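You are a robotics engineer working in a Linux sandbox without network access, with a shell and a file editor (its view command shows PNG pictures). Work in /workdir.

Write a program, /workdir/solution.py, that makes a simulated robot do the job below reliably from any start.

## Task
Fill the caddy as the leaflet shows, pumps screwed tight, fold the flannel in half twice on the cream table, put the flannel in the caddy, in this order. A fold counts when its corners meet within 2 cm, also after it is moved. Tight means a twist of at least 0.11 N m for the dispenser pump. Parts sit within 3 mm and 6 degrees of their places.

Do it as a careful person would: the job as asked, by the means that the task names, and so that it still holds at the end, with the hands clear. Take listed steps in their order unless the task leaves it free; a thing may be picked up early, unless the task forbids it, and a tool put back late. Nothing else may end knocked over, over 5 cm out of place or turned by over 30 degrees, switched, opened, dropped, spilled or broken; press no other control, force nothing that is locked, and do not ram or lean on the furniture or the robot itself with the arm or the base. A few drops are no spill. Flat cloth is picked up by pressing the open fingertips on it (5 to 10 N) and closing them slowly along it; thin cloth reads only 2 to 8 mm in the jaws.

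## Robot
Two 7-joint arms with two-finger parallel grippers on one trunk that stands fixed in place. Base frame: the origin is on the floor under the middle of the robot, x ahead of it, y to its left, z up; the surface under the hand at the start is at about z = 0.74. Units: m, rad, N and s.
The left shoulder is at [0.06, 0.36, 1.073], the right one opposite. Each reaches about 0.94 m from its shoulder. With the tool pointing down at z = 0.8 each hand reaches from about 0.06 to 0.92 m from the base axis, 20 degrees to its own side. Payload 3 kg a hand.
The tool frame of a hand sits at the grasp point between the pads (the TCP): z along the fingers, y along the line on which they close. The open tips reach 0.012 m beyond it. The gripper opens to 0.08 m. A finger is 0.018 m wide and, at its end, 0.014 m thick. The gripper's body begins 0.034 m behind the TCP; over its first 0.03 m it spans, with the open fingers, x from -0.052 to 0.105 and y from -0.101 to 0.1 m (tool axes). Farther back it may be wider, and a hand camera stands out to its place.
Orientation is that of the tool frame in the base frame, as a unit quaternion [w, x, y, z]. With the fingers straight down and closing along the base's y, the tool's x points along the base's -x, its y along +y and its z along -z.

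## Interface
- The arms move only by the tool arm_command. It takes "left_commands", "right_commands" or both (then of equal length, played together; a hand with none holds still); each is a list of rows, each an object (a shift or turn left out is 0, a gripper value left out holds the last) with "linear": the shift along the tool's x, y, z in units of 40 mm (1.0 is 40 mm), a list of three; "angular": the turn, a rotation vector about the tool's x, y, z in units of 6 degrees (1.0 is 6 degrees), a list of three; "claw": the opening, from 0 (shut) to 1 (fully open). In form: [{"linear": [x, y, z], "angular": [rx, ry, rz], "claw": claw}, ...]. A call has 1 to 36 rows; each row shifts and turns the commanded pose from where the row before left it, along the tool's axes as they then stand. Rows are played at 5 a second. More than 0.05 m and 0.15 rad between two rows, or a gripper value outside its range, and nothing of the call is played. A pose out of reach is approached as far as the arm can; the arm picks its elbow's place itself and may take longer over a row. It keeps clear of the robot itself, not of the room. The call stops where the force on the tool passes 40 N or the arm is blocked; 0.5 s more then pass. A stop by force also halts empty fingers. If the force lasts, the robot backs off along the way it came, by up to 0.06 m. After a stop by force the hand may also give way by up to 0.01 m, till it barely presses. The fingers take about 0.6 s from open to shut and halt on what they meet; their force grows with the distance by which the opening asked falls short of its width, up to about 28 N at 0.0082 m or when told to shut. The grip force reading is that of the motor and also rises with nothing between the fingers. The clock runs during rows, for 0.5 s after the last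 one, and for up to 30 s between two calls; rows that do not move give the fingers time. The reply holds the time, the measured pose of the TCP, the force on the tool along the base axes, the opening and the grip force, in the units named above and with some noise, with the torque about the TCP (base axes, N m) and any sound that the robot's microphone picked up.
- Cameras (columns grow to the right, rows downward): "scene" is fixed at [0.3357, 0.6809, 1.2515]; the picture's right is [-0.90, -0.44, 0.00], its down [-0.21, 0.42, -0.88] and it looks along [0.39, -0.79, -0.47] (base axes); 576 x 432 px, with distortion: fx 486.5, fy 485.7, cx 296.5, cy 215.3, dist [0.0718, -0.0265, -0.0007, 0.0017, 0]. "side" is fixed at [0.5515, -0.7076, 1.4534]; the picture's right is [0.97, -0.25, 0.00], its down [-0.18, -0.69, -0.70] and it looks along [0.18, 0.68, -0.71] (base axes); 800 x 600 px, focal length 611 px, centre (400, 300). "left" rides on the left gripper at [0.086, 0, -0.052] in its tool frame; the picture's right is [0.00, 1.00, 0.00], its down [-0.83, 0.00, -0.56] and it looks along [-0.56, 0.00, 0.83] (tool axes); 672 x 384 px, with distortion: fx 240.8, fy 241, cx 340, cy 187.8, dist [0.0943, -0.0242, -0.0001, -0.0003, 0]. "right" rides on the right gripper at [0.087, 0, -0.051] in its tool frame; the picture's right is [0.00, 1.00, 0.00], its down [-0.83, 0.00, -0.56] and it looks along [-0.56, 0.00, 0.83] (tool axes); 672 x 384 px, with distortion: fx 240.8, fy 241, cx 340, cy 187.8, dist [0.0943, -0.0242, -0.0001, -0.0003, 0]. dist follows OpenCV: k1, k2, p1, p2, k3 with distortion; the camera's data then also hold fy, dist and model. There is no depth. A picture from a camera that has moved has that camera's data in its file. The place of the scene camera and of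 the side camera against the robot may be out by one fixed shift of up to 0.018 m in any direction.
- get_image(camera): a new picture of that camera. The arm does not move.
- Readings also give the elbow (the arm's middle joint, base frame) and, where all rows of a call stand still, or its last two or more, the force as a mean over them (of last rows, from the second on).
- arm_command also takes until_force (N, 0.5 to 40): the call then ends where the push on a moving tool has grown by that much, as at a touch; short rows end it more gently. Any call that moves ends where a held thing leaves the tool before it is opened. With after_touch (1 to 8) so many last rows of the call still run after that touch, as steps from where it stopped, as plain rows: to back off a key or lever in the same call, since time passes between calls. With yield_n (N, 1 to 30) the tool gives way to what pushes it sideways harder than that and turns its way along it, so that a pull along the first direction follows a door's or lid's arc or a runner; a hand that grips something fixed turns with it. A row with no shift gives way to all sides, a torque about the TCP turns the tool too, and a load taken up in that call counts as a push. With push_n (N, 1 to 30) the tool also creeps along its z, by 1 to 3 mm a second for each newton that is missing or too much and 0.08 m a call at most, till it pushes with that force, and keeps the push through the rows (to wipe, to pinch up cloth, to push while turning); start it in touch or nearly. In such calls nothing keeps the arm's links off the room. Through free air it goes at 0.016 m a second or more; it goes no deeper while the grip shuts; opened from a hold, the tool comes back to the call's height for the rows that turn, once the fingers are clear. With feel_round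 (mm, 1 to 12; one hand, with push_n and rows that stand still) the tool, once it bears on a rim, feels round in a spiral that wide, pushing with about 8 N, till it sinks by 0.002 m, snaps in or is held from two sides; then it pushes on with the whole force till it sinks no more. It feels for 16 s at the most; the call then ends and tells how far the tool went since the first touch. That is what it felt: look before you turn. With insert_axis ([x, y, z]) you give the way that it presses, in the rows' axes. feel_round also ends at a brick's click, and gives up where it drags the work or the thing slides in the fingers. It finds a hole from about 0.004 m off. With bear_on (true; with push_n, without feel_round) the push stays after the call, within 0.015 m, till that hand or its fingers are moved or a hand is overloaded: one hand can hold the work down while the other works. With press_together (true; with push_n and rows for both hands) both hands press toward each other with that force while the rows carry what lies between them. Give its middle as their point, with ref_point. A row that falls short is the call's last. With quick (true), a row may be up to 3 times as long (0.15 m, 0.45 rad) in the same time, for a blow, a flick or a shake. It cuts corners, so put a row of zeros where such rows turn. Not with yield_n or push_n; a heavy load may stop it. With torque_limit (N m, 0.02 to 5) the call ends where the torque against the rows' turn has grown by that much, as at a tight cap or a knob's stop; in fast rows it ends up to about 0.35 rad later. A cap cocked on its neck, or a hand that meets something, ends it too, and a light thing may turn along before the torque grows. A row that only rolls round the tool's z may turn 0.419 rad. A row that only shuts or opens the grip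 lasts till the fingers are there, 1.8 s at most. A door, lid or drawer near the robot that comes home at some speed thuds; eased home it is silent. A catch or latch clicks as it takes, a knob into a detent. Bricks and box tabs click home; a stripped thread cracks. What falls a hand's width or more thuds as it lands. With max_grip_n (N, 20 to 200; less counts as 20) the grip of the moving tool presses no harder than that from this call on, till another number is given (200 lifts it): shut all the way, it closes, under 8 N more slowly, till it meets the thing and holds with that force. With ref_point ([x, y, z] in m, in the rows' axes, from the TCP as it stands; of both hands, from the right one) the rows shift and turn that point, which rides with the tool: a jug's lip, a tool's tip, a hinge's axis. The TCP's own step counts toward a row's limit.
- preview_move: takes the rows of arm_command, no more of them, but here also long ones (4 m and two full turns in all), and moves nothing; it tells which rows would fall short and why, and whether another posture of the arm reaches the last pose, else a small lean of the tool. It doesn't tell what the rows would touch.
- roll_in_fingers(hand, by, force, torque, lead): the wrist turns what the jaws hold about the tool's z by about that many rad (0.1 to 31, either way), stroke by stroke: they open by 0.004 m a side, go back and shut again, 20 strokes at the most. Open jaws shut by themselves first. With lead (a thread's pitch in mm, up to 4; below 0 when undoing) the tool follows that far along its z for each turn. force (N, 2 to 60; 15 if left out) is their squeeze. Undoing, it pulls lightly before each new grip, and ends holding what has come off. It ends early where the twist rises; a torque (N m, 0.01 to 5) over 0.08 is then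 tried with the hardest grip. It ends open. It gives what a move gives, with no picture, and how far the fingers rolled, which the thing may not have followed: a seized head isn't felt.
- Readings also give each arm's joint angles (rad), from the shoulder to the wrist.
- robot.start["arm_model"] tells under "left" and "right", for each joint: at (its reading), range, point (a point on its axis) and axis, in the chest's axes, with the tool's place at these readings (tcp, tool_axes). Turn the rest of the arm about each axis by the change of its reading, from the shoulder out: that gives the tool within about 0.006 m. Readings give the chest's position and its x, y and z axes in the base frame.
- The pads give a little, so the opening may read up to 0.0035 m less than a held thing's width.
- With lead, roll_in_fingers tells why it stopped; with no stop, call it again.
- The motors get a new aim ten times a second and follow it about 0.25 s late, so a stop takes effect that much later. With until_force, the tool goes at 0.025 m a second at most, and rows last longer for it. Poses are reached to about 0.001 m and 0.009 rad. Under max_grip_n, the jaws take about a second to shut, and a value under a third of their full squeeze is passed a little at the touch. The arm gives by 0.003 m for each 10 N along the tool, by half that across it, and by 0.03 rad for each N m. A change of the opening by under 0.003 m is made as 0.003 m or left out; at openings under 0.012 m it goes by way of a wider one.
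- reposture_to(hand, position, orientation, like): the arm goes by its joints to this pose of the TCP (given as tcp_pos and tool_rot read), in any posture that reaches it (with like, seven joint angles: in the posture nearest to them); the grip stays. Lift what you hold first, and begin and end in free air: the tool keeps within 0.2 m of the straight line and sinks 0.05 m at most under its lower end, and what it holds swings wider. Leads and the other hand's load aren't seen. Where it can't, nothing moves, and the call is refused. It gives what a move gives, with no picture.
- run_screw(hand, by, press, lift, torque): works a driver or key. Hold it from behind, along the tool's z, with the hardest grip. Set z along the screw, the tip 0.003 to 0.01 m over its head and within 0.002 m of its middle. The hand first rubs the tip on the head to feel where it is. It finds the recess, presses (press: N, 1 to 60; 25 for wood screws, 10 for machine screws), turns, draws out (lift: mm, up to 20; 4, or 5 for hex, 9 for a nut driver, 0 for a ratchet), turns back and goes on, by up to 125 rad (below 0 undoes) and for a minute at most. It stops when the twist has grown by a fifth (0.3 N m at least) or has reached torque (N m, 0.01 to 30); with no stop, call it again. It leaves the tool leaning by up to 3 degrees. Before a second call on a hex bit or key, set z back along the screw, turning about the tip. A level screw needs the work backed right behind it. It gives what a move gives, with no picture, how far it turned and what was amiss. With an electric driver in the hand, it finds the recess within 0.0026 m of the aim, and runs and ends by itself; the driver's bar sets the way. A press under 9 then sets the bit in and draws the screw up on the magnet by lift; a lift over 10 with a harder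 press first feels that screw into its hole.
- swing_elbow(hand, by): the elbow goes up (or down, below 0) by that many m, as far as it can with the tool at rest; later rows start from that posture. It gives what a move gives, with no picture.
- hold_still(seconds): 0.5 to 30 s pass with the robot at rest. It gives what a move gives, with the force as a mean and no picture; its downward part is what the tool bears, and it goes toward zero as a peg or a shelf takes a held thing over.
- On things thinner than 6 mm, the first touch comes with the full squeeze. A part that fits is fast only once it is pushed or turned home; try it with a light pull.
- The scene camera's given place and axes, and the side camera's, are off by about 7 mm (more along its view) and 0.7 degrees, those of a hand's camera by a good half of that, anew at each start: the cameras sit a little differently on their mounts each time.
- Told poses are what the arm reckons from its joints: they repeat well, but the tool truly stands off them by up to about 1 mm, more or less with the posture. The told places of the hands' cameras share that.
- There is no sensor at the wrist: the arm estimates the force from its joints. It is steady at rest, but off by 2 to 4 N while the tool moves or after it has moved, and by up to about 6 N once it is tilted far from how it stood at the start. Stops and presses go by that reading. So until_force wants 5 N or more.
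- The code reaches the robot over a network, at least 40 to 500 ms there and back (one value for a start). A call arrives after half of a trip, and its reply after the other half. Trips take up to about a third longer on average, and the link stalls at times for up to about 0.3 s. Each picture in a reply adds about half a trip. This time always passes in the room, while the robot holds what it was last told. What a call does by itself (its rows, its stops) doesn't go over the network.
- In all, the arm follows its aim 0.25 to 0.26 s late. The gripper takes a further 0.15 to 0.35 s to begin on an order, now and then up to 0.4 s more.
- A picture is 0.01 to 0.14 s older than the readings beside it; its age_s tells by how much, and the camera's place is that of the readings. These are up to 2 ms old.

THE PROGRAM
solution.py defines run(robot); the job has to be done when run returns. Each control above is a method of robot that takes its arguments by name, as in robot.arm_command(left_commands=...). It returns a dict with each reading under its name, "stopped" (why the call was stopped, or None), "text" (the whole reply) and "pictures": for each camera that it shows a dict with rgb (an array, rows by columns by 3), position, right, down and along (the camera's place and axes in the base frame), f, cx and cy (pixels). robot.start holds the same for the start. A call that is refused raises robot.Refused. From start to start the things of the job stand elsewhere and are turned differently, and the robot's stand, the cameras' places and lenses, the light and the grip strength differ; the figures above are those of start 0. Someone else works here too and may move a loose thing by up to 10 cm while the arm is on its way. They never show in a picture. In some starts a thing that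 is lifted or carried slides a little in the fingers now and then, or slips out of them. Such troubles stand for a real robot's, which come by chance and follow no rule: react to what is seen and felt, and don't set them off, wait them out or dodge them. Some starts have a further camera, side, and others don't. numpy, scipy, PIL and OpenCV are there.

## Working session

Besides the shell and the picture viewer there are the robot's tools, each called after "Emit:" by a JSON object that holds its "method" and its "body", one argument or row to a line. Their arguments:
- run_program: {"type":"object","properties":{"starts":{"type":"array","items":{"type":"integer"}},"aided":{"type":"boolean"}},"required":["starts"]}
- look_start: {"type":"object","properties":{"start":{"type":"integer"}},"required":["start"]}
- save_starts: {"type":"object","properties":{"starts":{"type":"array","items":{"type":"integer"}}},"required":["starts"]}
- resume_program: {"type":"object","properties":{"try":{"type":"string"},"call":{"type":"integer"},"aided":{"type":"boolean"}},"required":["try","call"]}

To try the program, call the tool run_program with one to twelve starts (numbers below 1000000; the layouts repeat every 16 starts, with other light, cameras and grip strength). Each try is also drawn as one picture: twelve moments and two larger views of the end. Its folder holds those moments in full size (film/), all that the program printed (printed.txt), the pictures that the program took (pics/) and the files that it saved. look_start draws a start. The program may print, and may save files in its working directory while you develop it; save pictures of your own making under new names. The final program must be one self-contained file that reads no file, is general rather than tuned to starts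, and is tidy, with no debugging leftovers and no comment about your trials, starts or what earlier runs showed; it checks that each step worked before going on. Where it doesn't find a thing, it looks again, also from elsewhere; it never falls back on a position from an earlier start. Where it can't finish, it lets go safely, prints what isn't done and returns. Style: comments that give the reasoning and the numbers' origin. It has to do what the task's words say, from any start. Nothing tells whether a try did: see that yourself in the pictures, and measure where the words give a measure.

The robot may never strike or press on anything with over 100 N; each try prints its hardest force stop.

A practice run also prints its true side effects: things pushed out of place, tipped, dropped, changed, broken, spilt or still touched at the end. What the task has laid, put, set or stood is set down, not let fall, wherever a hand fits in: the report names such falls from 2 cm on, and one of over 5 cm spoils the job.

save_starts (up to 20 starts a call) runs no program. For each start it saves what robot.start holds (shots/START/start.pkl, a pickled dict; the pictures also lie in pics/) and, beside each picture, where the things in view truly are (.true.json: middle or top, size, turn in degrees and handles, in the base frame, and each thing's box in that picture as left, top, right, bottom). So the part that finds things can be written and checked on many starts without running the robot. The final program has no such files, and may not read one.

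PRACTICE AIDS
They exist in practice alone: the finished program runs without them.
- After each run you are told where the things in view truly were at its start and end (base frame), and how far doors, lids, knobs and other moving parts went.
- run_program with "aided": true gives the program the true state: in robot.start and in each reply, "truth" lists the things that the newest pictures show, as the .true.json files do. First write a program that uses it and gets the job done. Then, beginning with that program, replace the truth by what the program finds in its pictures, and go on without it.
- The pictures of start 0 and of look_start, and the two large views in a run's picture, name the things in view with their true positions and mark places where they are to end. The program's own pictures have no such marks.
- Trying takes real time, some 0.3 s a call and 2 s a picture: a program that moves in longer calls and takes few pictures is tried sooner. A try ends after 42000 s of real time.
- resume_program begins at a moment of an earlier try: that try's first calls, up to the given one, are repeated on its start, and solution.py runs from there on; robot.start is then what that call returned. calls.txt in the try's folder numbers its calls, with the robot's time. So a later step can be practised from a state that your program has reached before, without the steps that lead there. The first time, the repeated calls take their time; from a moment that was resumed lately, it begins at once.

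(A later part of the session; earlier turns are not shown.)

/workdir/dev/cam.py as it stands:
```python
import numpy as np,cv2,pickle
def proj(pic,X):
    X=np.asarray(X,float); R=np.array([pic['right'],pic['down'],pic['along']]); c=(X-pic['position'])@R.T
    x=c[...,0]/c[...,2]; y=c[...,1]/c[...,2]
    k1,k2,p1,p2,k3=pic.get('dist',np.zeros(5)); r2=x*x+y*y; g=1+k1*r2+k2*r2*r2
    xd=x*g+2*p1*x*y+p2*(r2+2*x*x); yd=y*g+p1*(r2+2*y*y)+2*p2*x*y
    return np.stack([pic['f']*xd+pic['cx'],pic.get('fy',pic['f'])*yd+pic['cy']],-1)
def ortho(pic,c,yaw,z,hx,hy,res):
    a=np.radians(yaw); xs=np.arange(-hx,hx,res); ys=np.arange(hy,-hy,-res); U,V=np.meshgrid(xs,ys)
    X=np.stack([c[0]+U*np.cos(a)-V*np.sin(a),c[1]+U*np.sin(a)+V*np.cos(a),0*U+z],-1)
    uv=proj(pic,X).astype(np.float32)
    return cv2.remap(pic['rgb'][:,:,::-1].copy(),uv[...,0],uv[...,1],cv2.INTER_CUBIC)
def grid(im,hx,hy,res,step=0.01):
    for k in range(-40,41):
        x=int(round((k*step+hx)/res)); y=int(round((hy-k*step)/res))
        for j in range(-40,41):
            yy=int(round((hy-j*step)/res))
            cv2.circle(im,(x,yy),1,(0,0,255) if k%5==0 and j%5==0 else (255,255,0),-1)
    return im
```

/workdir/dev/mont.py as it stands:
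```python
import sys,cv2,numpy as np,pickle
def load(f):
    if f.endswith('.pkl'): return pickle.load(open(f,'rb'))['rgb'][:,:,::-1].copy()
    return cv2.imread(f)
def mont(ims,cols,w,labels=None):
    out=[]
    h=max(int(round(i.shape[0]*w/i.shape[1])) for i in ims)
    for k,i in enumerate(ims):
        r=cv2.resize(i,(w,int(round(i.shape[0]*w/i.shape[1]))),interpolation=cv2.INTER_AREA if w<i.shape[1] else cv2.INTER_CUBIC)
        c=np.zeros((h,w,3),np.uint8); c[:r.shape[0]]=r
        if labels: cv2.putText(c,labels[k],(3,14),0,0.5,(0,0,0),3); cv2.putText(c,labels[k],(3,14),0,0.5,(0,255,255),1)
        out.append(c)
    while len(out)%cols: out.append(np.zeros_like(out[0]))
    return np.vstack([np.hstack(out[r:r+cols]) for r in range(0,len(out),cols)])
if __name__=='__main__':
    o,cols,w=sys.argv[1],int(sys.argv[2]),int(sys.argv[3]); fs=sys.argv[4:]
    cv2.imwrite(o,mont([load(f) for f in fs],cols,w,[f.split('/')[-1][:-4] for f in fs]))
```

```bash
cd /workdir; cat src/30_pictures.py src/40_fitting.py
```

```text
# ---------------------------------------------------------------------------------------------
# Pictures
# ---------------------------------------------------------------------------------------------
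# Colours are judged against the cream table in the same picture, which takes out exposure and
# colour cast: (log red/green, log blue/green) gives a hue (from, to) and a least strength.
HUES = {'wood': (-85, -25, 0.18), 'pink': (-12, 44, 0.11), 'purple': (36, 88, 0.16),
        'blue': (94, 150, 0.15), 'green': (165, 245, 0.09)}
# Where things may be: the table top inside its wooden rim (x from, x to, y from, y to).
TOP = (0.578, 1.25, -0.648, 0.608)


def blobs(mask, least):
    """The connected parts of a mask with at least so many pixels, largest first."""
    _, labels, stats, _ = cv2.connectedComponentsWithStats(mask.astype(np.uint8), connectivity=4)
    order = 1 + np.argsort(-stats[1:, cv2.CC_STAT_AREA])
    return [labels == k for k in order if stats[k, cv2.CC_STAT_AREA] >= least]


def grown(mask, pixels):
    size = 2 * abs(pixels) + 1
    disc = cv2.getStructuringElement(cv2.MORPH_ELLIPSE, (size, size))
    return (cv2.dilate if pixels > 0 else cv2.erode)(mask.astype(np.uint8), disc) > 0


def sample(image, uv):
    uv = np.clip(uv, -10.0, 2000.0).astype(np.float32)
    flat = uv.reshape(-1, 1, 2) if uv.ndim == 2 else uv
    values = cv2.remap(image, flat[..., 0], flat[..., 1], cv2.INTER_LINEAR)
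    return values.reshape(uv.shape[:-1] + image.shape[2:])


class Shot:
    """A hand camera's picture. `mount` is that camera's offset from its told place (see nudged)."""

    def __init__(self, picture, hand, opening, mount):
        self.rgb = np.asarray(picture['rgb'])[..., :3].astype(np.float32)
        self.size = self.rgb.shape[:2]
        axes = np.array([picture['right'], picture['down'], picture['along']], float).T
        self.told = Pose(picture['position'], Rotation.from_matrix(axes).as_matrix())
        self.focal = np.array([picture['f'], picture.get('fy', picture['f'])], float)
        self.centre = np.array([picture['cx'], picture['cy']], float)
        self.dist = np.array(picture.get('dist', np.zeros(5)), float)
        self.hand, self.opening = hand, opening
        self.remount(mount)
        self.fingers = self.finger_mask()
        self.judge_colours()

    def remount(self, mount):
        self.camera = self.told.nudged(np.asarray(mount, float))

    def project(self, points, camera=None):
        c = (camera or self.camera).local(points)
        # Points far outside the view are kept outside: the lens's polynomial would fold them back.
        depth = np.maximum(c[..., 2], 0.4 * np.hypot(c[..., 0], c[..., 1]) + 1e-6)
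        x, y = c[..., 0] / depth, c[..., 1] / depth
        k1, k2, p1, p2, k3 = self.dist
        r2 = np.minimum(x * x + y * y, 3.0)
        g = 1 + r2 * (k1 + r2 * (k2 + r2 * k3))
        return np.stack([x * g + 2 * p1 * x * y + p2 * (r2 + 2 * x * x),
                         y * g + p1 * (r2 + 2 * y * y) + 2 * p2 * x * y], -1) * self.focal + self.centre

    def on_level(self, uv, z):
        """Where the sight lines through these pixels meet the height z."""
        matrix = np.array([[self.focal[0], 0, self.centre[0]], [0, self.focal[1], self.centre[1]], [0, 0, 1]])
        flat = cv2.undistortPoints(np.asarray(uv, float).reshape(-1, 1, 2), matrix, self.dist)[:, 0]
        rays = np.c_[flat, np.ones(len(flat))] @ self.camera.R.T
        along = (z - self.camera.p[2]) / np.minimum(rays[:, 2], -1e-3)
        return (self.camera.p + rays * along[:, None]).reshape(np.shape(uv)[:-1] + (3,))

    def inside(self, uv, margin=2):
        return ((uv >= margin) & (uv < np.array(self.size[::-1]) - 1 - margin)).all(-1)

    def outline(self, points):
        """The mask of the convex body with these corners."""
        points = np.asarray(points, float)
        if len(points) <= 8:
            # Midpoints too, since the lens bends long edges.
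            points = ((points[:, None] + points[None]) / 2).reshape(-1, 3)
        mask = np.zeros(self.size, np.uint8)
        hull = cv2.convexHull(np.round(self.project(points) * 16).astype(np.int32))
        cv2.fillConvexPoly(mask, hull, 1, shift=4)
        return mask > 0

    def finger_mask(self):
        """Pads and the links behind them, which splay outward."""
        mask = np.zeros(self.size, bool)
        for side in (-1, 1):
            y = self.opening / 2
            pad = box_corners([-0.009, y + 0.001, -0.012], [0.009, y + 0.015, 0.012])
            link = np.vstack([box_corners([-0.009, y + 0.005, -0.012], [0.009, y + 0.016, 0.008]),
                              box_corners([-0.012, y + 0.006, -0.045], [0.014, y + 0.03, -0.03])])
            for part in (pad, link):
                mask |= self.outline(self.hand.points(part * [1, side, 1]))
        return grown(mask, 3)

    def judge_colours(self):
        xs, ys = np.meshgrid(np.arange(0.59, 1.0, 0.006), np.arange(TOP[2], TOP[3], 0.006))
        uv = self.project(np.stack([xs, ys, 0 * xs + TABLE], -1).reshape(-1, 3))
        uv = uv[self.inside(uv)].astype(int)
        uv = uv[~self.fingers[uv[:, 1], uv[:, 0]]]
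        seen = self.rgb[uv[:, 1], uv[:, 0]] if len(uv) > 50 else self.rgb.reshape(-1, 3)
        # The table is the brightest large thing in blue light; wood, flannel and bottles are darker.
        low, high = np.percentile(seen[:, 2], [65, 95])
        cream = np.median(seen[(seen[:, 2] >= low) & (seen[:, 2] <= high)], axis=0)
        self.tone = self.rgb / cream
        logs = np.log((cv2.GaussianBlur(self.rgb, (0, 0), 0.8) + 4) / (cream + 4))
        red, blue = logs[..., 0] - logs[..., 1], logs[..., 2] - logs[..., 1]
        self.light, self.strength = logs[..., 1], np.hypot(red, blue)
        self.hue = np.degrees(np.arctan2(blue, red))

    def mask(self, colour):
        if colour == 'black':
            found = (self.light < -1.25) & (self.strength < 0.28)
        elif colour == 'cream':
            found = (self.light > -0.3) & (self.strength < 0.08)
        else:
            start, end, least = HUES[colour]
            found = ((self.hue - start) % 360 < end - start) & (self.strength > least)
        return found & ~self.fingers

    def table_mask(self):
        """The pixels that look at the table top."""
        rows, columns = np.mgrid[0:self.size[0]:4, 0:self.size[1]:4]
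        ground = self.on_level(np.stack([columns + 1.5, rows + 1.5], -1), TABLE)
        within = ((ground[..., :2] > TOP[::2]) & (ground[..., :2] < TOP[1::2])).all(-1)
        return cv2.resize(within.astype(np.uint8), self.size[::-1], interpolation=cv2.INTER_NEAREST) > 0

    def from_above(self, image, low, high, z, cell):
        """The picture redrawn as a map of the level z: rows run along x, columns along y."""
        xs, ys = np.meshgrid(np.arange(low[0], high[0], cell), np.arange(low[1], high[1], cell), indexing='ij')
        return sample(image.astype(np.float32), self.project(np.stack([xs, ys, 0 * xs + z], -1)))


# ---------------------------------------------------------------------------------------------
# Fitting the things' shapes to pictures
# ---------------------------------------------------------------------------------------------
ON_TABLE = (0, 1, 5)      # the ways a thing can move on the table: along x and y, about z
IN_JAWS = (0, 1, 2, 4)    # between the pads: a shift, and a turn about the line of closing
ANY_WAY = tuple(range(6))


def body_mask(shot, body, pose):
    return np.any([shot.outline(pose.points(prism.corners)) for prism in body.prisms], axis=0)


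def edge_points(shot, body, pose, hidden):
    """Points along the body's visible edges, about 5 px apart: place, picture normal, channel."""
    eye = pose.local(shot.camera.p)
    outlines = [grown(shot.outline(pose.points(prism.corners)), 1) for prism in body.prisms]
    groups = [(prism.contour(eye), [m for m in outlines if m is not own])
              for prism, own in zip(body.prisms, outlines)] + [(body.rims(), [])]
    places, normals, channels = [np.zeros((0, 3))], [np.zeros((0, 2))], [np.zeros((0, 3))]
    for edges, covers in groups:
        covered = np.any(covers + [hidden], axis=0)
        for a, b, out, channel in edges:
            ends = shot.project(pose.points([a, b]))
            count = int(np.clip(dist(*ends) / 5, 1, 25))
            local = a + (b - a) * ((np.arange(count)[:, None] + 1.0) / (count + 1))
            uv = shot.project(pose.points(local))
            along = shot.project(pose.points(local + unit(b - a) * 1e-4)) - uv
            normal = along[:, ::-1] * [1, -1] / (np.linalg.norm(along, axis=1, keepdims=True) + 1e-12)
            normal *= np.sign(((shot.project(pose.points(local + out * 1e-4)) - uv) * normal).sum(1))[:, None]
            keep = shot.inside(uv, 4)
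            keep[keep] = ~covered[uv[keep, 1].astype(int), uv[keep, 0].astype(int)]
            places.append(local[keep])
            normals.append(normal[keep])
            channels.append(np.tile(channel, (keep.sum(), 1)))
    return np.vstack(places), np.vstack(normals), np.vstack(channels)


def edge_offsets(shot, uv, normals, channels, reach):
    """How far along its normal each point's channel rises most steeply (px), and whether it does."""
    steps = np.arange(-reach - 1.5, reach + 1.6, 0.5)
    line = uv[:, None] + normals[:, None] * steps[None, :, None]
    beside = normals[:, None, ::-1] * [1, -1]
    values = sum(sample(shot.tone, line + beside * k) for k in (-2, -1, 0, 1, 2)) / 5
    slopes, steps = (values[:, 4:] - values[:, :-4]) / 2, steps[2:-2]
    slope = np.where(channels.any(1)[:, None], (slopes * channels[:, None]).sum(-1), np.abs(slopes).mean(-1))
    # Of two like edges the nearer is the likelier.
    best = 1 + np.argmax((slope * np.exp(-0.5 * (steps / reach) ** 2))[:, 1:-1], axis=1)
    before, peak, after = (slope[np.arange(len(uv)), best + k] for k in (-1, 0, 1))
    bend = np.minimum(before - 2 * peak + after, -1e-6)
    return steps[best] + 0.5 * np.clip((before - after) / (2 * bend), -1, 1), peak > 0.015


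def align(body, pose, shots, hidden=None, frame=None, ways=ON_TABLE, mount=None, reaches=(9, 5, 3, 2.5)):
    """Move the body, in the given ways of `frame`, till its edges lie on those in the pictures.

    With `mount` (an array, changed in place) the camera's offset is found along with it.
    Returns the pose and the share of its visible edge points that lie within 1.3 px of an edge.
    """
    hidden = hidden or [np.zeros(shot.size, bool) for shot in shots]
    share = 0.0
    for reach in reaches:
        pivot = frame or Pose(pose.points(body.middle), np.eye(3))
        marks, expected = [], 0
        for shot, mask in zip(shots, hidden):
            local, normals, channels = edge_points(shot, body, pose, mask | shot.fingers)
            if len(local):
                uv = shot.project(pose.points(local))
                offsets, sure = edge_offsets(shot, uv, normals, channels, reach)
                marks.append((shot, local[sure], normals[sure], (uv + normals * offsets[:, None])[sure]))
                expected += len(local)
        if sum(len(mark[1]) for mark in marks) < 10:
            return pose, 0.0

        def moved(x):
            step = np.zeros(6)
            step[list(ways)] = x[:len(ways)]
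            return pivot.nudged(step) @ pivot.inverse() @ pose

        def misses(x):
            placed = moved(x)
            found = [((shot.project(placed.points(local), None if mount is None else shot.told.nudged(x[-6:]))
                       - target) * normals).sum(1) for shot, local, normals, target in marks]
            # Weak springs keep what the pictures leave open where it is: 1 px for 20 mm or 0.2 rad,
            # and for the mount's stated error of about 5 mm and 0.01 rad.
            springs = [x[:len(ways)] / np.where(np.array(ways) < 3, 0.02, 0.2)]
            if mount is not None:
                springs.append(x[-6:] / np.repeat([0.005, 0.01], 3))
            return np.concatenate(found + springs)

        start = np.zeros(len(ways)) if mount is None else np.r_[np.zeros(len(ways)), mount]
        result = least_squares(misses, start, loss='cauchy', f_scale=reach / 4, x_scale=1e-3, max_nfev=30)
        pose = moved(result.x)
        if mount is not None:
            mount[:] = result.x[-6:]
            for shot in shots:
                shot.remount(mount)
        share = float((np.abs(result.fun[:-len(start)]) < 1.3).sum() / expected)
    return pose, share


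def spot_caddy(shot, hidden):
    """The caddy is the one wooden rectangle of its size; its pockets tell the ends apart."""
    cell, low, high = 0.004, (TOP[0] - 0.05, TOP[2] - 0.05), (1.12, 0.35)
    wood = shot.from_above(shot.mask('wood') * 1.0 - shot.mask('cream'), low, high, TABLE + RIM, cell)
    grid = np.stack(np.meshgrid(*[np.arange(-48, 49) * cell] * 2, indexing='ij'), -1)
    best = (-np.inf,)
    for yaw in range(-180, 0, 3):
        beyond = (np.abs(grid @ yawed(yaw)[:2, :2]) - CADDY.size[:2] / 2).max(-1)
        score = cv2.filter2D(wood, -1, (beyond < 0) - 1.5 * ((beyond > 0) & (beyond < 0.02)),
                             borderType=cv2.BORDER_CONSTANT)
        best = max(best, (float(score.max()), yaw, *np.unravel_index(score.argmax(), score.shape)))
    x, y = np.add(low, np.multiply(best[2:], cell))
    return max((align(CADDY, Pose.standing(x, y, best[1] + turn), [shot], [hidden]) for turn in (0, 180)),
               key=lambda fit: fit[1])


def resting(body, attitude, xy, level):
    """The body in that attitude, its middle over xy and its lowest corner on the level."""
    lowest = (body.corners @ attitude.T)[:, 2].min()
    return Pose(at(xy - (attitude @ body.middle)[:2], level - lowest), attitude)


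def hull_of(points):
    return cv2.convexHull(np.asarray(points, np.float32))


def overlap(one, other):
    """The area that two convex outlines share, as a share of what they cover together."""
    common = cv2.intersectConvexConvex(one, other)[0]
    return common / max(cv2.contourArea(one) + cv2.contourArea(other) - common, 1.0)


def centre_of(outline):
    moments = cv2.moments(outline)
    return np.array([moments['m10'], moments['m01']]) / max(moments['m00'], 1e-6)


def guesses(shot, body, blob, attitudes, level):
    """For each attitude, the pose whose outline covers a blob of the body's colour best."""
    seen = hull_of(np.argwhere(blob)[:, ::-1])
    found = []
    for attitude in attitudes:
        height = resting(body, attitude, np.zeros(2), level).points(body.middle)[2]
        aim = shot.on_level(centre_of(seen), height)[:2]
        options = []
        for yaw in np.arange(0.0, body.symmetry if attitude[2, 2] > 0.9 else 360.0, 10.0):
            pose = resting(body, yawed(yaw) @ attitude, aim, level)
            drawn = centre_of(hull_of(shot.project(pose.points(body.corners))))
            pose = pose.shifted(at(aim - shot.on_level(drawn, height)[:2], 0.0))
            options.append((overlap(seen, hull_of(shot.project(pose.points(body.corners)))), pose))
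        found.append(max(options, key=lambda option: option[0]))
    return [pose for cover, pose in found if cover > 0.35]


def agreement(body, pose, shots, hidden):
    """How much of the body's outline shows its colour, less what shows bare table: -1 to 1."""
    right = total = 0
    for shot, mask in zip(shots, hidden):
        within = grown(shot.outline(pose.points(body.prisms[0].corners)), -1) & ~mask & ~shot.fingers
        right += int((within & shot.mask(body.colour)).sum()) - int((within & shot.mask('cream')).sum())
        total += int(within.sum())
    return right / max(total, 50)
```

```bash
cd /workdir; cat dev/lib0.py dev/e6.py
```

```text
import math, time, pickle, json
import numpy as np
import cv2
from scipy.spatial.transform import Rotation as Rot

TABLE = 0.74
_log=open('log.txt','w')
def log(*a): print(*a,file=_log,flush=True)
SH={'left':np.array([0.06,0.36,1.073]),'right':np.array([0.06,-0.36,1.073])}
def span(h,p,R):
    z=R[:,2]; q=np.array(p)-0.207*z-SH[h]; al=q@z
    return math.hypot(al,np.linalg.norm(q-al*z)-0.088)
def rz(a): return Rot.from_rotvec([0,0,a]).as_matrix()
def rv(v): return Rot.from_rotvec(v).as_matrix()
def logm(R): return Rot.from_matrix(R).as_rotvec()
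DOWN = np.diag([-1.0,1.0,-1.0])
def qmat(q): return Rot.from_quat([q[1],q[2],q[3],q[0]]).as_matrix()
def down(yaw=0.0, lean=0.0, toward=None):
    """yaw about vertical (deg), lean (deg): fingers point toward azimuth `toward` (default yaw)."""
    yaw=math.radians(yaw); t=yaw if toward is None else math.radians(toward)
    ax=np.array([math.sin(t),-math.cos(t),0.0])
    return rv(ax*math.radians(lean))@rz(yaw)@DOWN

class Bot:
    def __init__(s, robot):
        s.r=robot; s.last=dict(robot.start); s.n=0; s.truth={}; s.take(robot.start); s.shots=[]
    def take(s,rep):
        s.rep=rep
        s.last.update({k:v for k,v in rep.items() if k!='pictures'})
        if rep.get('truth'):
            t=rep['truth']
            s.truth=t
        return rep
    def pos(s,h): return np.array(s.last[h+'_tcp_pos'],float)
    def rot(s,h): return qmat(s.last[h+'_tool_rot'])
    def force(s,h): return np.array(s.last[h+'_contact_force'],float)
    def width(s,h): return s.last[h+'_grip_width']
    def show(s,h,tag=''):
        l=s.last
        log(f"{tag} t={l['time']:.1f} {h} p={l[h+'_tcp_pos']} q={l[h+'_tool_rot']} F={l[h+'_contact_force']} M={l[h+'_moment']} w={l[h+'_grip_width']} g={l[h+'_gripper_force']} j={l[h+'_joint angles']} stop={s.rep.get('stopped')}")
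    def rows(s,h,poses,claws=None):
        p,R=s.pos(h),s.rot(h); out=[]
        for i,(q,S) in enumerate(poses):
            row={'linear':(R.T@(q-p)/0.04).tolist(),'angular':(logm(R.T@S)/math.radians(6)).tolist()}
            if claws is not None and claws[i] is not None: row['claw']=float(claws[i])
            out.append(row); p,R=q,S
        return out
    def line(s,p0,R0,p1,R1,n):
        w=logm(R0.T@R1)
        return [(p0+(p1-p0)*k/n,R0@rv(w*k/n)) for k in range(1,n+1)]
    def steps(s,p0,R0,p1,R1,v,w=0.14):
        return max(1,math.ceil(np.linalg.norm(p1-p0)/(v*0.2)),math.ceil(np.linalg.norm(logm(R0.T@R1))/w))
    def play(s,paths,claws=None,**kw):
        n=max(len(p) for p in paths.values())
        for i in range(0,n,36):
            args={}
            for h,p in paths.items():
                p=p+[p[-1]]*(n-len(p))
                c=None
                if claws and h in claws and claws[h] is not None:
                    c=claws[h] if isinstance(claws[h],list) else [claws[h]]*n
                    c=c[i:i+36]
                args[h+'_commands']=s.rows(h,p[i:i+36],c)
            rep=s.take(s.r.arm_command(**args,**kw))
            if rep.get('stopped'):
                log('STOPPED',rep['stopped'][:90]); break
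            if any(np.linalg.norm(s.pos(h)-p[min(i+36,len(p))-1][0])>0.008 for h,p in paths.items()): log('SHORT',rep['text'][:300]); break
        return rep
    def go(s,h,*wps,v=0.2,claw=None,still=0,**kw):
        p,R=s.pos(h),s.rot(h); path=[]
        for q,S in wps:
            q=p if q is None else np.array(q,float); S=R if S is None else S
            path+=s.line(p,R,q,S,s.steps(p,R,q,S,v)); p,R=q,S
        path+=[path[-1]]*still
        return s.play({h:path},{h:claw},**kw)
    def go2(s,*wps,v=0.2,claw=None,still=0,**kw):
        cur={h:(s.pos(h),s.rot(h)) for h in ('left','right')}; paths={'left':[],'right':[]}
        for wp in wps:
            nx={}
            for h,(q,S) in zip(('left','right'),wp):
                nx[h]=(cur[h][0] if q is None else np.array(q,float),cur[h][1] if S is None else S)
            n=max(s.steps(*cur[h],*nx[h],v) for h in nx)
            for h in nx: paths[h]+=s.line(*cur[h],*nx[h],n)
            cur=nx
        for h in paths: paths[h]+=[paths[h][-1]]*still
        return s.play(paths,{'left':claw,'right':claw},**kw)
    def grip(s,h,c,**kw):
        return s.take(s.r.arm_command(**{h+'_commands':[{'claw':c}]},**kw))
    def extra(s): return [l for l in s.rep['text'].split('\n') if not l.startswith(('left_','right_','chest','time'))]
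    def look(s,cam,tag=None):
        rep=s.take(s.r.get_image(camera=cam))
        pic=rep['pictures'][cam]
        if tag:
            d=dict(pic); d['readings']={k:v for k,v in s.last.items() if k not in('text','arm_model')}; d['cam']=cam
            pickle.dump(d,open(f'shot_{tag}.pkl','wb'))
        return pic
    def things(s):
        t=s.truth
        return t['things'] if isinstance(t,dict) and 'things' in t else t
    def thing(s,name):
        return [t for t in s.things() if t['name']==name and 'centre' in t]
    def cloth(s,tag=''):
        t=s.thing('flannel')
        if t: log(tag,'cloth',t[0]['own_corners'],'open',t[0]['lies_open'],'top',t[0]['top_z']); return np.array(t[0]['own_corners'])
    def pinch(s,h,xy,R,opening=0.04,push=7,z=TABLE):
        ax=R[:,2]
        p=np.array([xy[0],xy[1],z+0.012])
        s.go(h,(p-ax*0.08,R),(p-ax*0.015,R),claw=opening/0.08)
        s.go(h,(p+ax*0.01,R),v=0.02,until_force=6); s.show(h,'touch')
        n=8
        rows=[{'claw':opening/0.08}]*2+[{'claw':opening/0.08*(1-k/n)} for k in range(1,n+1)]+[{'claw':0}]*2
        s.take(s.r.arm_command(**{h+'_commands':rows},push_n=push)); s.show(h,'pinched')
    def close(s,hands,opening,n=4):
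        rows=[{'claw':opening/0.08*(1-k/n)} for k in range(1,n+1)]
        return s.take(s.r.arm_command(**{h+'_commands':rows for h in hands}))
    def opento(s,hands,opening,n=2):
        rows=[{'claw':opening/0.08*(k/n)} for k in range(1,n+1)]
        return s.take(s.r.arm_command(**{h+'_commands':rows for h in hands}))
def P(xy,z): return np.array([xy[0],xy[1],z])
def unit(v): v=np.array(v,float); return v/np.linalg.norm(v)
def az(v): return math.degrees(math.atan2(v[1],v[0]))
def dirv(a): return np.array([math.cos(math.radians(a)),math.sin(math.radians(a))])
LAYOUT_X=[0.673,0.5391,0.5452,0.6507,0.5985,0.6015,0.5872,0.5061,0.6139,0.6183,0.6348,0.5665,0.5005,0.6411,0.6867,0.562]
Z=0.7535
AX=np.array([-0.56,0,0.83]); AX/=np.linalg.norm(AX); CAM=np.array([0.086,0,-0.052])
def view(target,yaw,tilt,dist,roll=0):
    R=down(yaw,tilt-34); a=R@AX; R=rv(a*math.radians(roll))@R
    return (np.array(target)-dist*a-R@CAM,R)
def fit(h,p,yaw,toward=None):
    t=az(np.array(p)-SH[h]) if toward is None else toward
    for l in range(0,46,2):
        if span(h,p,down(yaw,l,t))<0.698: break
    return (np.array(p,float),down(yaw,l,t))
def zt(R): return 0.74+0.012*-R[2,2]+0.009*abs(R[2,0])+0.0015
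def top(b,tag,both=False):
    b.go2([(b.pos('left')*[1,1,0]+[0,0,max(b.pos('left')[2],0.88)],None),(b.pos('right')*[1,1,0]+[0,0,max(b.pos('right')[2],0.88)],None)],[view([0.72,0.13,0.74],-30,15,0.3),([0.62,-0.17,0.98],down(50))],v=0.24)
    b.look('left',tag); 
    if both: b.look('right',tag+'r')
    return b.cloth(tag)
def survey(b):
    b.go2([([0.55,0.3,1.05],down(0)),view([0.75,-0.28,0.74],0,15,0.38)],still=1,v=0.24); b.look('right','s0'); b.look('side')
    c=b.thing('caddy')[0]['centre']
    pickle.dump(b.things(),open('truth.pkl','wb'))
    for k,y in enumerate((0,70,-70)):
        b.go('right',view(c,y,30,0.28),still=1,v=0.24); b.look('right',f's{k+1}')
    b.go('right',view([0.64,-0.17,0.78],0,20,0.25),still=1,v=0.24); b.look('right','s4')
    b.go('right',view([0.64,-0.40,0.78],0,20,0.25),still=1,v=0.24); b.look('right','s5')
    for n,dst in (('soap bar',(0.61,-0.6)),('hand wash bottle',(0.7,-0.61))):
        t=b.thing(n)[0]; g=t['centre'][:2]; a=t['yaw'] if n[0]=='s' else t['yaw']+90; z=0.785 if n[0]=='s' else 0.812
        if n[0]=='s' and np.linalg.norm(np.array(g)-b.thing('hand wash bottle')[0]['centre'][:2])<0.16: a+=90; z=0.795
        b.go('right',(P(g,0.93),down(a)),(P(g,z),None),claw=1,v=0.24); b.grip('right',0); b.look('right','h_'+n[0])
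        b.go('right',(P(g,0.97),None),(P(dst,0.97),down(0)),(P(dst,z+0.002),None),v=0.24,still=1); b.grip('right',1); b.go('right',(P(dst,0.97),None),v=0.24)
    for k,r in enumerate((0,45,-45)):
        b.go('left',view(c,-50,50,0.44,r),still=1,v=0.24); b.look('left',f'sl{k}')
    b.go2([view([0.765,0.273,0.75],0,5,0.28),([0.62,-0.17,0.98],down(50))],still=1,v=0.24); b.look('left','heap')
def pinch1(b,h,g,yaw,op=0.04,dz=0,toward=None):
    p,R=fit(h,P(g,0.753),yaw,toward); z=zt(R)+dz
    b.go(h,fit(h,P(g,0.82),yaw,toward),(P(g,z+0.012),R),(P(g,z),R),claw=op/0.08,still=1); b.show(h,'down'); b.close([h],op,3); b.show(h,'pinch')
def bring(b,m):
    h='left'
    if m[0]=='A':
        pinch1(b,h,(0.846,0.300),-10,toward=-5)
        if m=='A1': b.go(h,fit(h,[0.84,0.27,0.80],-20),fit(h,[0.80,0.12,0.80],-60),fit(h,[0.70,0.0,0.77],-90),fit(h,[0.68,-0.02,0.758],-90),v=0.15)
        if m=='A2': b.go(h,fit(h,[0.82,0.28,0.87],-20),fit(h,[0.73,0.15,0.88],-70),fit(h,[0.67,0.02,0.78],-90),fit(h,[0.66,0.0,0.758],-90),v=0.15)
        if m=='A3': b.go(h,fit(h,[0.86,0.26,0.77],-30),fit(h,[0.84,0.12,0.77],-70),fit(h,[0.76,0.0,0.765],-100),fit(h,[0.72,-0.03,0.758],-105),v=0.15)
    if m=='D1':
        pinch1(b,h,(0.706,0.373),-50)
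        b.go(h,([0.66,0.39,0.765],down(-30)),([0.60,0.32,0.765],down(30)),([0.60,0.2,0.765],down(80)),([0.63,0.0,0.758],down(100)),v=0.15)
    if m=='M1':
        pinch1(b,h,(0.755,0.225),0,0.06,0.004)
        b.go(h,([0.73,0.17,0.765],down(-25)),([0.65,0.0,0.762],down(-70)),v=0.12)
    if m=='S1':
        R=down(-40); b.go(h,([0.765,0.26,0.83],R),claw=1); b.go(h,([0.765,0.26,0.75],R),v=0.025,until_force=6); b.show(h,'press')
        b.go(h,(P((0.70,0.08),b.pos(h)[2]),down(-105)),v=0.1); b.show(h,'slid')
    else: b.opento([h],0.05,1)
def spread(b,c):
    m=np.array(b.thing('flannel')[0]['centre'][:2]); L,Rr=sorted([c[0,:2],c[3,:2]],key=lambda p:-p[1])
    dl=unit(unit(m-L)+unit(Rr-L)); dr=unit(unit(m-Rr)+unit(L-Rr)); gl=L+0.02*dl; gr=Rr+0.02*dr
    al=az(dl); ar=az(dr); al=al-360 if al>90 else al; ar=ar+360 if ar<-90 else ar
    if al<-140: al+=180
    if ar>140: ar-=180
    (pl,RL),(pr,RR)=fit('left',P(gl,0.753),al,al if abs(al)<60 else None),fit('right',P(gr,0.753),ar,None)
    log('spread',gl,al,gr,ar)
    b.go2([(P(gl,0.83),RL),(P(gr,0.83),RR)],[(P(gl,0.767),RL),(P(gr,0.767),RR)],[(P(gl,zt(RL)),RL),(P(gr,zt(RR)),RR)],claw=0.5,still=1); b.show('left'); b.show('right')
    b.close(['left','right'],0.04,3); b.show('left'); b.show('right')
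    half=0.108
    b.go2([(P(gl,0.88),None),(P(gr,0.88),None)],both(0.58,1.03,half),v=0.2,still=1); b.cloth('hang1'); b.show('left'); b.show('right')
    b.go2(both(0.60,0.99,half),both(0.80,0.79,half,32),both(0.81,0.77,half,32),v=0.15); b.show('left'); b.show('right')
    b.opento(['left','right'],0.04,1)
YC=0.085
def both(x,z,half,lean=0): return [([x,YC+half,z],down(-90,lean,-10)),([x,YC-half,z],down(90,lean,10))]
def fold1(b,c,var):
    o=np.argsort(c[:,0]); near=sorted(o[:2],key=lambda i:-c[i,1]); L,Rr=c[near[0],:2],c[near[1],:2]
    v=unit(L-Rr); u=np.array([v[1],-v[0]]); a=az(u); op=0.03; side=0.014; ins=op/2-0.002
    if var['side']==2: side=0.025
    pl=L+u*ins-v*side; pr=Rr+u*ins+v*side; RL,RR=down(a-90),down(a+90); half=np.linalg.norm(pl-pr)/2; log('edge',np.linalg.norm(L-Rr),a)
    b.go2([(P(pl,0.82),RL),(P(pr,0.82),RR)],[(P(pl,0.765),RL),(P(pr,0.765),RR)],[(P(pl,Z),RL),(P(pr,Z),RR)],claw=op/0.08,still=1)
    b.close(['left','right'],op,3); b.show('left'); b.show('right'); b.look('left','p_l')
    b.go2([(P(pl,0.88),None),(P(pr,0.88),None)],both(0.59,1.03,half),v=0.2,still=2); b.cloth('hang2')
    if var['edge']: b.go2(both(0.53,1.02,half),both(0.53,0.95,half),both(0.62,0.90,half),both(0.80,0.835,half,30),v=0.15,still=1)
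    else: b.go2(both(0.60,0.995,half),both(0.80,0.835,half,30),v=0.13,still=1)
    b.look('left','half_l'); c=b.cloth('half')
    kb=[i for i in range(4) if i not in near]; Ln,Rn=sorted([c[i,:2] for i in kb],key=lambda p:-p[1])
    def at(d,z,lean=0):
        v=unit(Ln-Rn); u=np.array([v[1],-v[0]]); a=az(u); mid=(Ln+Rn)/2
        return [(P(mid+u*d+v*half,z),down(a-90,lean,a)),(P(mid+u*d-v*half,z),down(a+90,lean,a))]
    e=var['lean']
    if var['arc']: b.go2(at(0.14,0.86,30),at(0.09,0.85,30),at(0.055,0.82,(30+e)/2),at(0.035,0.79,e),v=0.12,still=1)
    else: b.go2(at(0.12,0.825,25),at(0.04,0.785,e),v=0.12,still=1)
    b.look('left','near_l'); c=b.cloth('near'); Ln,Rn=sorted([c[i,:2] for i in kb],key=lambda p:-p[1])
    b.go2(at(0.024,0.763,e),v=0.08,still=1); b.cloth('placed')
    b.opento(['left','right'],0.04,2); b.cloth('opened')
    return near,kb
def fold2(b,c,var):
    o=np.argsort(-c[:,1]); L=c[o[:2],:2].mean(0); Rr=c[o[2:],:2].mean(0); v=unit(L-Rr); u=np.array([v[1],-v[0]]); a=az(u)
    op=var['op2']; d=var['d2']; ins=op/2-0.006; g=L+u*d-v*ins; h='left'
    R=down(a); Rp=down(a)@rv([math.radians(var['roll2']),0,0])
    zz=0.7535+abs(math.sin(math.radians(var['roll2'])))*(op/2+0.007)+var['dz2']
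    b.go(h,(P(g,0.82),Rp),(P(g,zz+0.012),Rp),(P(g,zz),Rp),claw=op/0.08,still=1); b.show(h,'down2')
    n=3; b.play({h:b.line(b.pos(h),Rp,P(g,0.754+var['dz2']),R,n)},{h:[op/0.08*(1-k/n) for k in range(1,n+1)]}); b.show(h,'pinch2'); b.look(h,'q_l')
    e=Rr+u*d+v*(op-0.012); mid=(g+e)/2; r=np.linalg.norm(g-e)/2
    wps=[(P(mid+v*r*math.cos(t),0.76+0.9*r*math.sin(t)+0.012*t/math.pi),down(a,20*math.sin(t),a+90)) for t in np.radians([30,60,90,120,150])]
    b.go(h,*wps,v=0.12); c=b.cloth('arc2'); b.look(h,'r_l')
    o2=o[2:]; Rr=c[o2,:2].mean(0); e=Rr+u*d+v*(op-0.012)
    b.go(h,(P(e,0.773),R),v=0.08,still=1); b.cloth('placed2'); b.opento([h],op+0.01,2)
def carry(b,c,var):
    h='right'; k=c[:,:2].mean(0); m=np.array(b.thing('flannel')[0]['centre'][:2]); d=unit(m-k); a=az(d); mode=var['carry']
    if mode=='straddle': g=k+0.028*d; yaw=a; op=0.08
    if mode=='along': g=k+0.022*d; yaw=a-90; op=0.07
    if mode=='edge': u=dirv(a-45); w=dirv(a+45); g=k+0.022*w+0.024*u; yaw=a+45; op=0.065
    if mode=='deep': g=k+0.04*d; yaw=a; op=0.08
    b.go2([([0.6,0.3,1.0],down(0)),(P(g,0.85),down(yaw))]); b.go(h,(P(g,0.78),None),claw=op/0.08); b.go(h,(P(g,0.754),None),v=0.025,until_force=12); b.show(h,'down3')
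    b.close([h],op,4); b.show(h,'pinch3'); b.look(h,'t_r')
    cad=b.thing('caddy')[0]; Rc=rz(math.radians(cad['yaw']))[:2,:2]; tc=np.array(cad['centre'][:2])+Rc@[0.036,0]
    rot=cad['yaw']+135-a; gt=tc+rz(math.radians(rot))[:2,:2]@(g-m); dd=dirv(a+rot)
    b.go(h,(P(g+0.05*d,0.86),None),(P(g+0.06*d,0.97),None),(P(gt+0.08*dd,0.97),fit(h,P(gt+0.08*dd,0.97),yaw+rot)[1]),v=0.15,still=1); b.cloth('carried'); b.look('side','t_s'); b.look(h,'u_r')
    b.go(h,fit(h,P(gt+0.09*dd,0.89),yaw+rot),fit(h,P(gt+0.03*dd,0.81),yaw+rot),fit(h,P(gt,0.766),yaw+rot),v=0.1,still=1); b.cloth('laid'); b.opento([h],op,3)
    b.go(h,(b.pos(h)+[0,0,0.16],None),view(P(tc,0.75),0,20,0.26)); b.look(h,'end_r'); return b.cloth('end')
def gaps(c): return np.round(sorted(np.linalg.norm(c[i]-c[j])*1000 for i in range(4) for j in range(i))).astype(int).tolist()
def run(robot):
    b=Bot(robot); lay=LAYOUT_X.index(robot.start['left_tcp_pos'][0]); t0=time.time()
    k=[0,1,3,4,5,6,8,9,11,13,14,15].index(lay)
    var=dict(bring=['A1','A2','A3','D1','M1','S1'][k%6],side=1+(k//3)%2,edge=k%2,arc=(k//2)%2,lean=[0,15][k//6],
             op2=[0.04,0.05][k%2],d2=[0.06,0.04,0.06][k%3],roll2=[0,9][(k//2)%2],dz2=0.001,carry=['straddle','along','edge','deep'][(k+k//4)%4])
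    log(var)
    try:
        survey(b); log('T',b.last['time'])
        bring(b,var['bring']); c=top(b,'brought')
        spread(b,c); c=top(b,'spread',True)
        fold1(b,c,var); c=top(b,'fold1',True); print(gaps(c)[:2],end=' ')
        fold2(b,c,var); c=top(b,'fold2',True); print(gaps(c)[-1],end=' ')
        c=carry(b,c,var); print(gaps(c)[-1],end=' ')
    except Exception as e:
        import traceback; log(traceback.format_exc()); print('EXC',str(e)[:80])
    print(round(time.time()-t0),b.last['time'])
```

```bash
cd /workdir; cat dev/off.py dev/cal.py /tmp/a.py dev/tops.py; cat shots/0/*scene*.true.json 2>/dev/null | head -150; ls shots/0 shots/0/pics
```

```text
import sys,glob,pickle,os,time; sys.path.insert(0,'/workdir/dev')
for f in sorted(glob.glob('/workdir/src/[0-9]*.py')): exec(compile(open(f).read(),f,'exec'))
from mont import mont
np.set_printoptions(precision=2,suppress=True,linewidth=200)
def load(f,mount=np.zeros(6)):
    d=pickle.load(open(f,'rb')); r=d['readings']; h=d['cam']; q=r[h+'_tool_rot']
    s=Shot(d,Pose(r[h+'_tcp_pos'],Rotation.from_quat(list(q[1:])+[q[0]]).as_matrix()),r[h+'_grip_width'],mount); s.raw=d; return s
def runs(n): return sorted(glob.glob(f'/workdir/runs/{n}_start*'),key=lambda d:int(d.split('start')[1]))
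def bgr(s): return s.rgb[:,:,::-1].astype(np.uint8).copy()
COL={'wood':(0,128,255),'pink':(180,105,255),'purple':(160,0,128),'blue':(255,0,0),'green':(0,200,0),'black':(0,0,0),'cream':(255,255,255)}
def seg(s):
    im=np.full(s.size+(3,),128,np.uint8)
    for k,c in COL.items(): im[s.mask(k)]=c
    im[s.fingers]=bgr(s)[s.fingers]; return im
def save(ims,cols,w,labels=None): cv2.imwrite('/workdir/v/a.png',mont(ims,cols,w,labels))
MOUNTS=pickle.load(open('/workdir/dev/mounts.pkl','rb')) if os.path.exists('/workdir/dev/mounts.pkl') else {}
def cload(f):
    k=int(f.split('_start')[1].split('/')[0]); s=load(f)
    if k in MOUNTS: s.remount(MOUNTS[k][s.raw['cam']])
    return s
def draw(s,fits,scale=3,crop=None,pad=25):
    im=cv2.resize(bgr(s),None,fx=scale,fy=scale,interpolation=cv2.INTER_CUBIC); U=[]
    for body,pose in fits:
        loc,n,ch=edge_points(s,body,pose,np.zeros(s.size,bool)); uv=s.project(pose.points(loc)); U.append(s.project(pose.points(body.corners)))
        for u in uv: cv2.circle(im,tuple(np.round(((u+0.5)*scale-0.5)*4).astype(int)),4,(0,0,255),-1,cv2.LINE_AA,2)
    if crop:
        U=np.vstack(U); c=(U.min(0)+U.max(0))/2; r=np.ptp(U,axis=0).max()/2+pad; r=min(r,190); c=np.clip(c,r,np.array(s.size[::-1])-r)
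        im=im[int((c[1]-r)*scale):int((c[1]+r)*scale),int((c[0]-r)*scale):int((c[0]+r)*scale)]
    return im
exec(open('/workdir/dev/off.py').read())
import collections
M={}; acc=collections.defaultdict(list); E=[]
for d in runs('007'):
    T={t['name']:t for t in pickle.load(open(d+'/truth.pkl','rb')) if 'centre' in t}; c=T['caddy']
    S=[load(f'{d}/shot_s{k}.pkl') for k in range(4)]
    p,q=spot_caddy(S[0],np.zeros(S[0].size,bool)); m=np.zeros(6)
    p2,q2=align(CADDY,p,S,mount=m,reaches=(12,8,5,3,2.5,2.5))
    L=[load(f'{d}/shot_sl{k}.pkl') for k in range(3)]; ml=np.zeros(6)
    p3,q3=align(CADDY,p2,L,ways=(),mount=ml,reaches=(9,6,4,2.5,2.5))
    E.append(np.r_[(p2.xy-c['centre'][:2])*1000,p2.yaw-c['yaw'],q2,q3,m*1000])
    M[int(d.split('start')[1])]={'right':m,'left':ml}
    for s in S:
        loc,n,ch=edge_points(s,CADDY,p2,s.fingers); uv=s.project(p2.points(loc)); o,ok=edge_offsets(s,uv,n,ch,3)
        for l,u,nn,oo,k,cc in zip(loc,uv,n,o,ok,ch):
            if not k: continue
            g=np.array([(s.project(p2.points(l+e*1e-3))-u)@nn for e in np.eye(3)[:2]]); ax=int(np.argmax(np.abs(g)))
            if np.abs(g).max()<0.3: continue
            eye=p2.local(s.camera.p); facing=np.sign(g[ax])*(eye[ax]-l[ax])>0
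            acc[('xy'[ax],round(l[ax]*1000),round(l[2]*1000),'hole' if cc[2]<0 else 'out', 'P' if l[0]<-0.066 else 'T' ,int(np.sign(g[ax])),bool(facing))].append(oo/g[ax])
if len(sys.argv)>1:
  for k,v in sorted(acc.items()):
    if len(v)>60: print(k,len(v),'%.2f %.2f'%(np.median(v),np.subtract(*np.percentile(v,[75,25]))))
print(np.mean(E,0),np.std(E,0),sep='\n')
pickle.dump(M,open('/workdir/dev/mounts.pkl','wb'))
exec(open('/workdir/dev/off.py').read())
import collections
ims=[];lab=[]; ER=collections.defaultdict(list)
NAMES={SOAP:'soap bar',WASH:'hand wash bottle',LOTION:'hand lotion bottle',HOLDER:'pump holder'}
for d in runs('007'):
    TT=pickle.load(open(d+'/truth.pkl','rb')); T={t['name']:t for t in TT if 'centre' in t}
    S=[cload(f'{d}/shot_s{k}.pkl') for k in (4,5,0)]; c=T['caddy']; cad=Pose.standing(*c['centre'][:2],c['yaw']); out=d[-2:]
    for body,n in NAMES.items():
        t=T[n]; best=None; H=[np.zeros(s.size,bool) for s in S]
        for s in S[:2]:
            m=s.mask(body.colour)&s.table_mask()
            if body is HOLDER: m&=~grown(body_mask(s,CADDY,cad),4)
            for b in blobs(grown(grown(m,2),-2),150)[:2]:
                for g in guesses(s,body,b,[np.eye(3)],TABLE):
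                    p,q=align(body,g,S[:2],H[:2],reaches=(12,7,4,2.5)); a=agreement(body,p,S[:2],H)
                    if best is None or q+a>best[1]+best[2]: best=(p,q,a)
        if best is None: out+=' none'; continue
        p,q,a=best; e=np.r_[(p.xy-t['centre'][:2])*1000,wrap(p.yaw-t['yaw'],body.symmetry)]; ER[n].append(np.r_[e,q,a])
        out+=f' |{e[0]:5.1f}{e[1]:5.1f}{e[2]:5.1f} {q:.2f} {a:.2f}'
        if d[-2:] in('t9','14','t6'): ims.append(draw(S[0 if body in(SOAP,WASH) else 1],[(body,p)],4,True)); lab.append(d[-2:])
    for t in [t for t in TT if t['name']=='dispenser pump']:
        ax=np.array(t['centre'][:2])+0.007*towards(t['yaw']+90); p,q=align(PUMP,Pose.standing(ax[0]+.002,ax[1]-0.002,t['yaw']+5,0.815),[S[1]])
        e=np.r_[(p.xy-ax)*1000,wrap(p.yaw-t['yaw'])]; ER['pump'].append(np.r_[e,q,0])
    if d[-2:] in('t9','14','t6'): ims.append(draw(S[1],[(PUMP,p)],4,True)); lab.append(d[-2:])
    print(out)
for k,v in ER.items(): print(k,np.median(v,0),np.std(v,0))
save(ims,5,340,lab)
import sys,glob,os,pickle,re,cv2,numpy as np
sys.path.insert(0,'dev')
from cam import *
from mont import mont
# tops.py run tags(comma) cols width [starts]
run,tags,cols,w=sys.argv[1],sys.argv[2].split(','),int(sys.argv[3]),int(sys.argv[4])
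dirs=sorted(glob.glob(f'runs/{run}_start*'),key=lambda d:int(d.split('start')[1]))
if len(sys.argv)>5: dirs=[d for d in dirs if d.split('start')[1] in sys.argv[5].split(',')]
C=eval(os.environ.get('C','(0.73,0.13)')); H=float(os.environ.get('H',0.22))
ims=[];lab=[]
for d in dirs:
    L=open(d+'/log.txt').read()
    for t in tags:
        f=f'{d}/shot_{t}.pkl'; res=2*H/w
        if not os.path.exists(f): ims.append(np.zeros((w,w,3),np.uint8)); lab.append(''); continue
        im=ortho(pickle.load(open(f,'rb')),C,-90,0.745,H,H,res)
        m=re.search(r'^'+t+r' cloth (\[\[.*\]\])',L,re.M)
        if m:
            for n,c in zip('ABCD',eval(m.group(1))):
                u=int((-(c[1]-C[1])+H)/res); v=int((H-(c[0]-C[0]))/res); cv2.circle(im,(u,v),2,(255,0,0),-1); cv2.putText(im,n,(u+2,v),0,0.4,(255,0,0),1)
        ims.append(im); lab.append(d.split('start')[1]+' '+t)
cv2.imwrite('v/a.png',mont(ims,cols,w,lab))
shots/0:
pics
start.pkl

shots/0/pics:
000_left.json
000_left.png
000_left.true.json
000_right.json
000_right.png
000_right.true.json
000_scene.json
000_scene.png
000_scene.true.json
000_side.json
000_side.png
000_side.true.json
```

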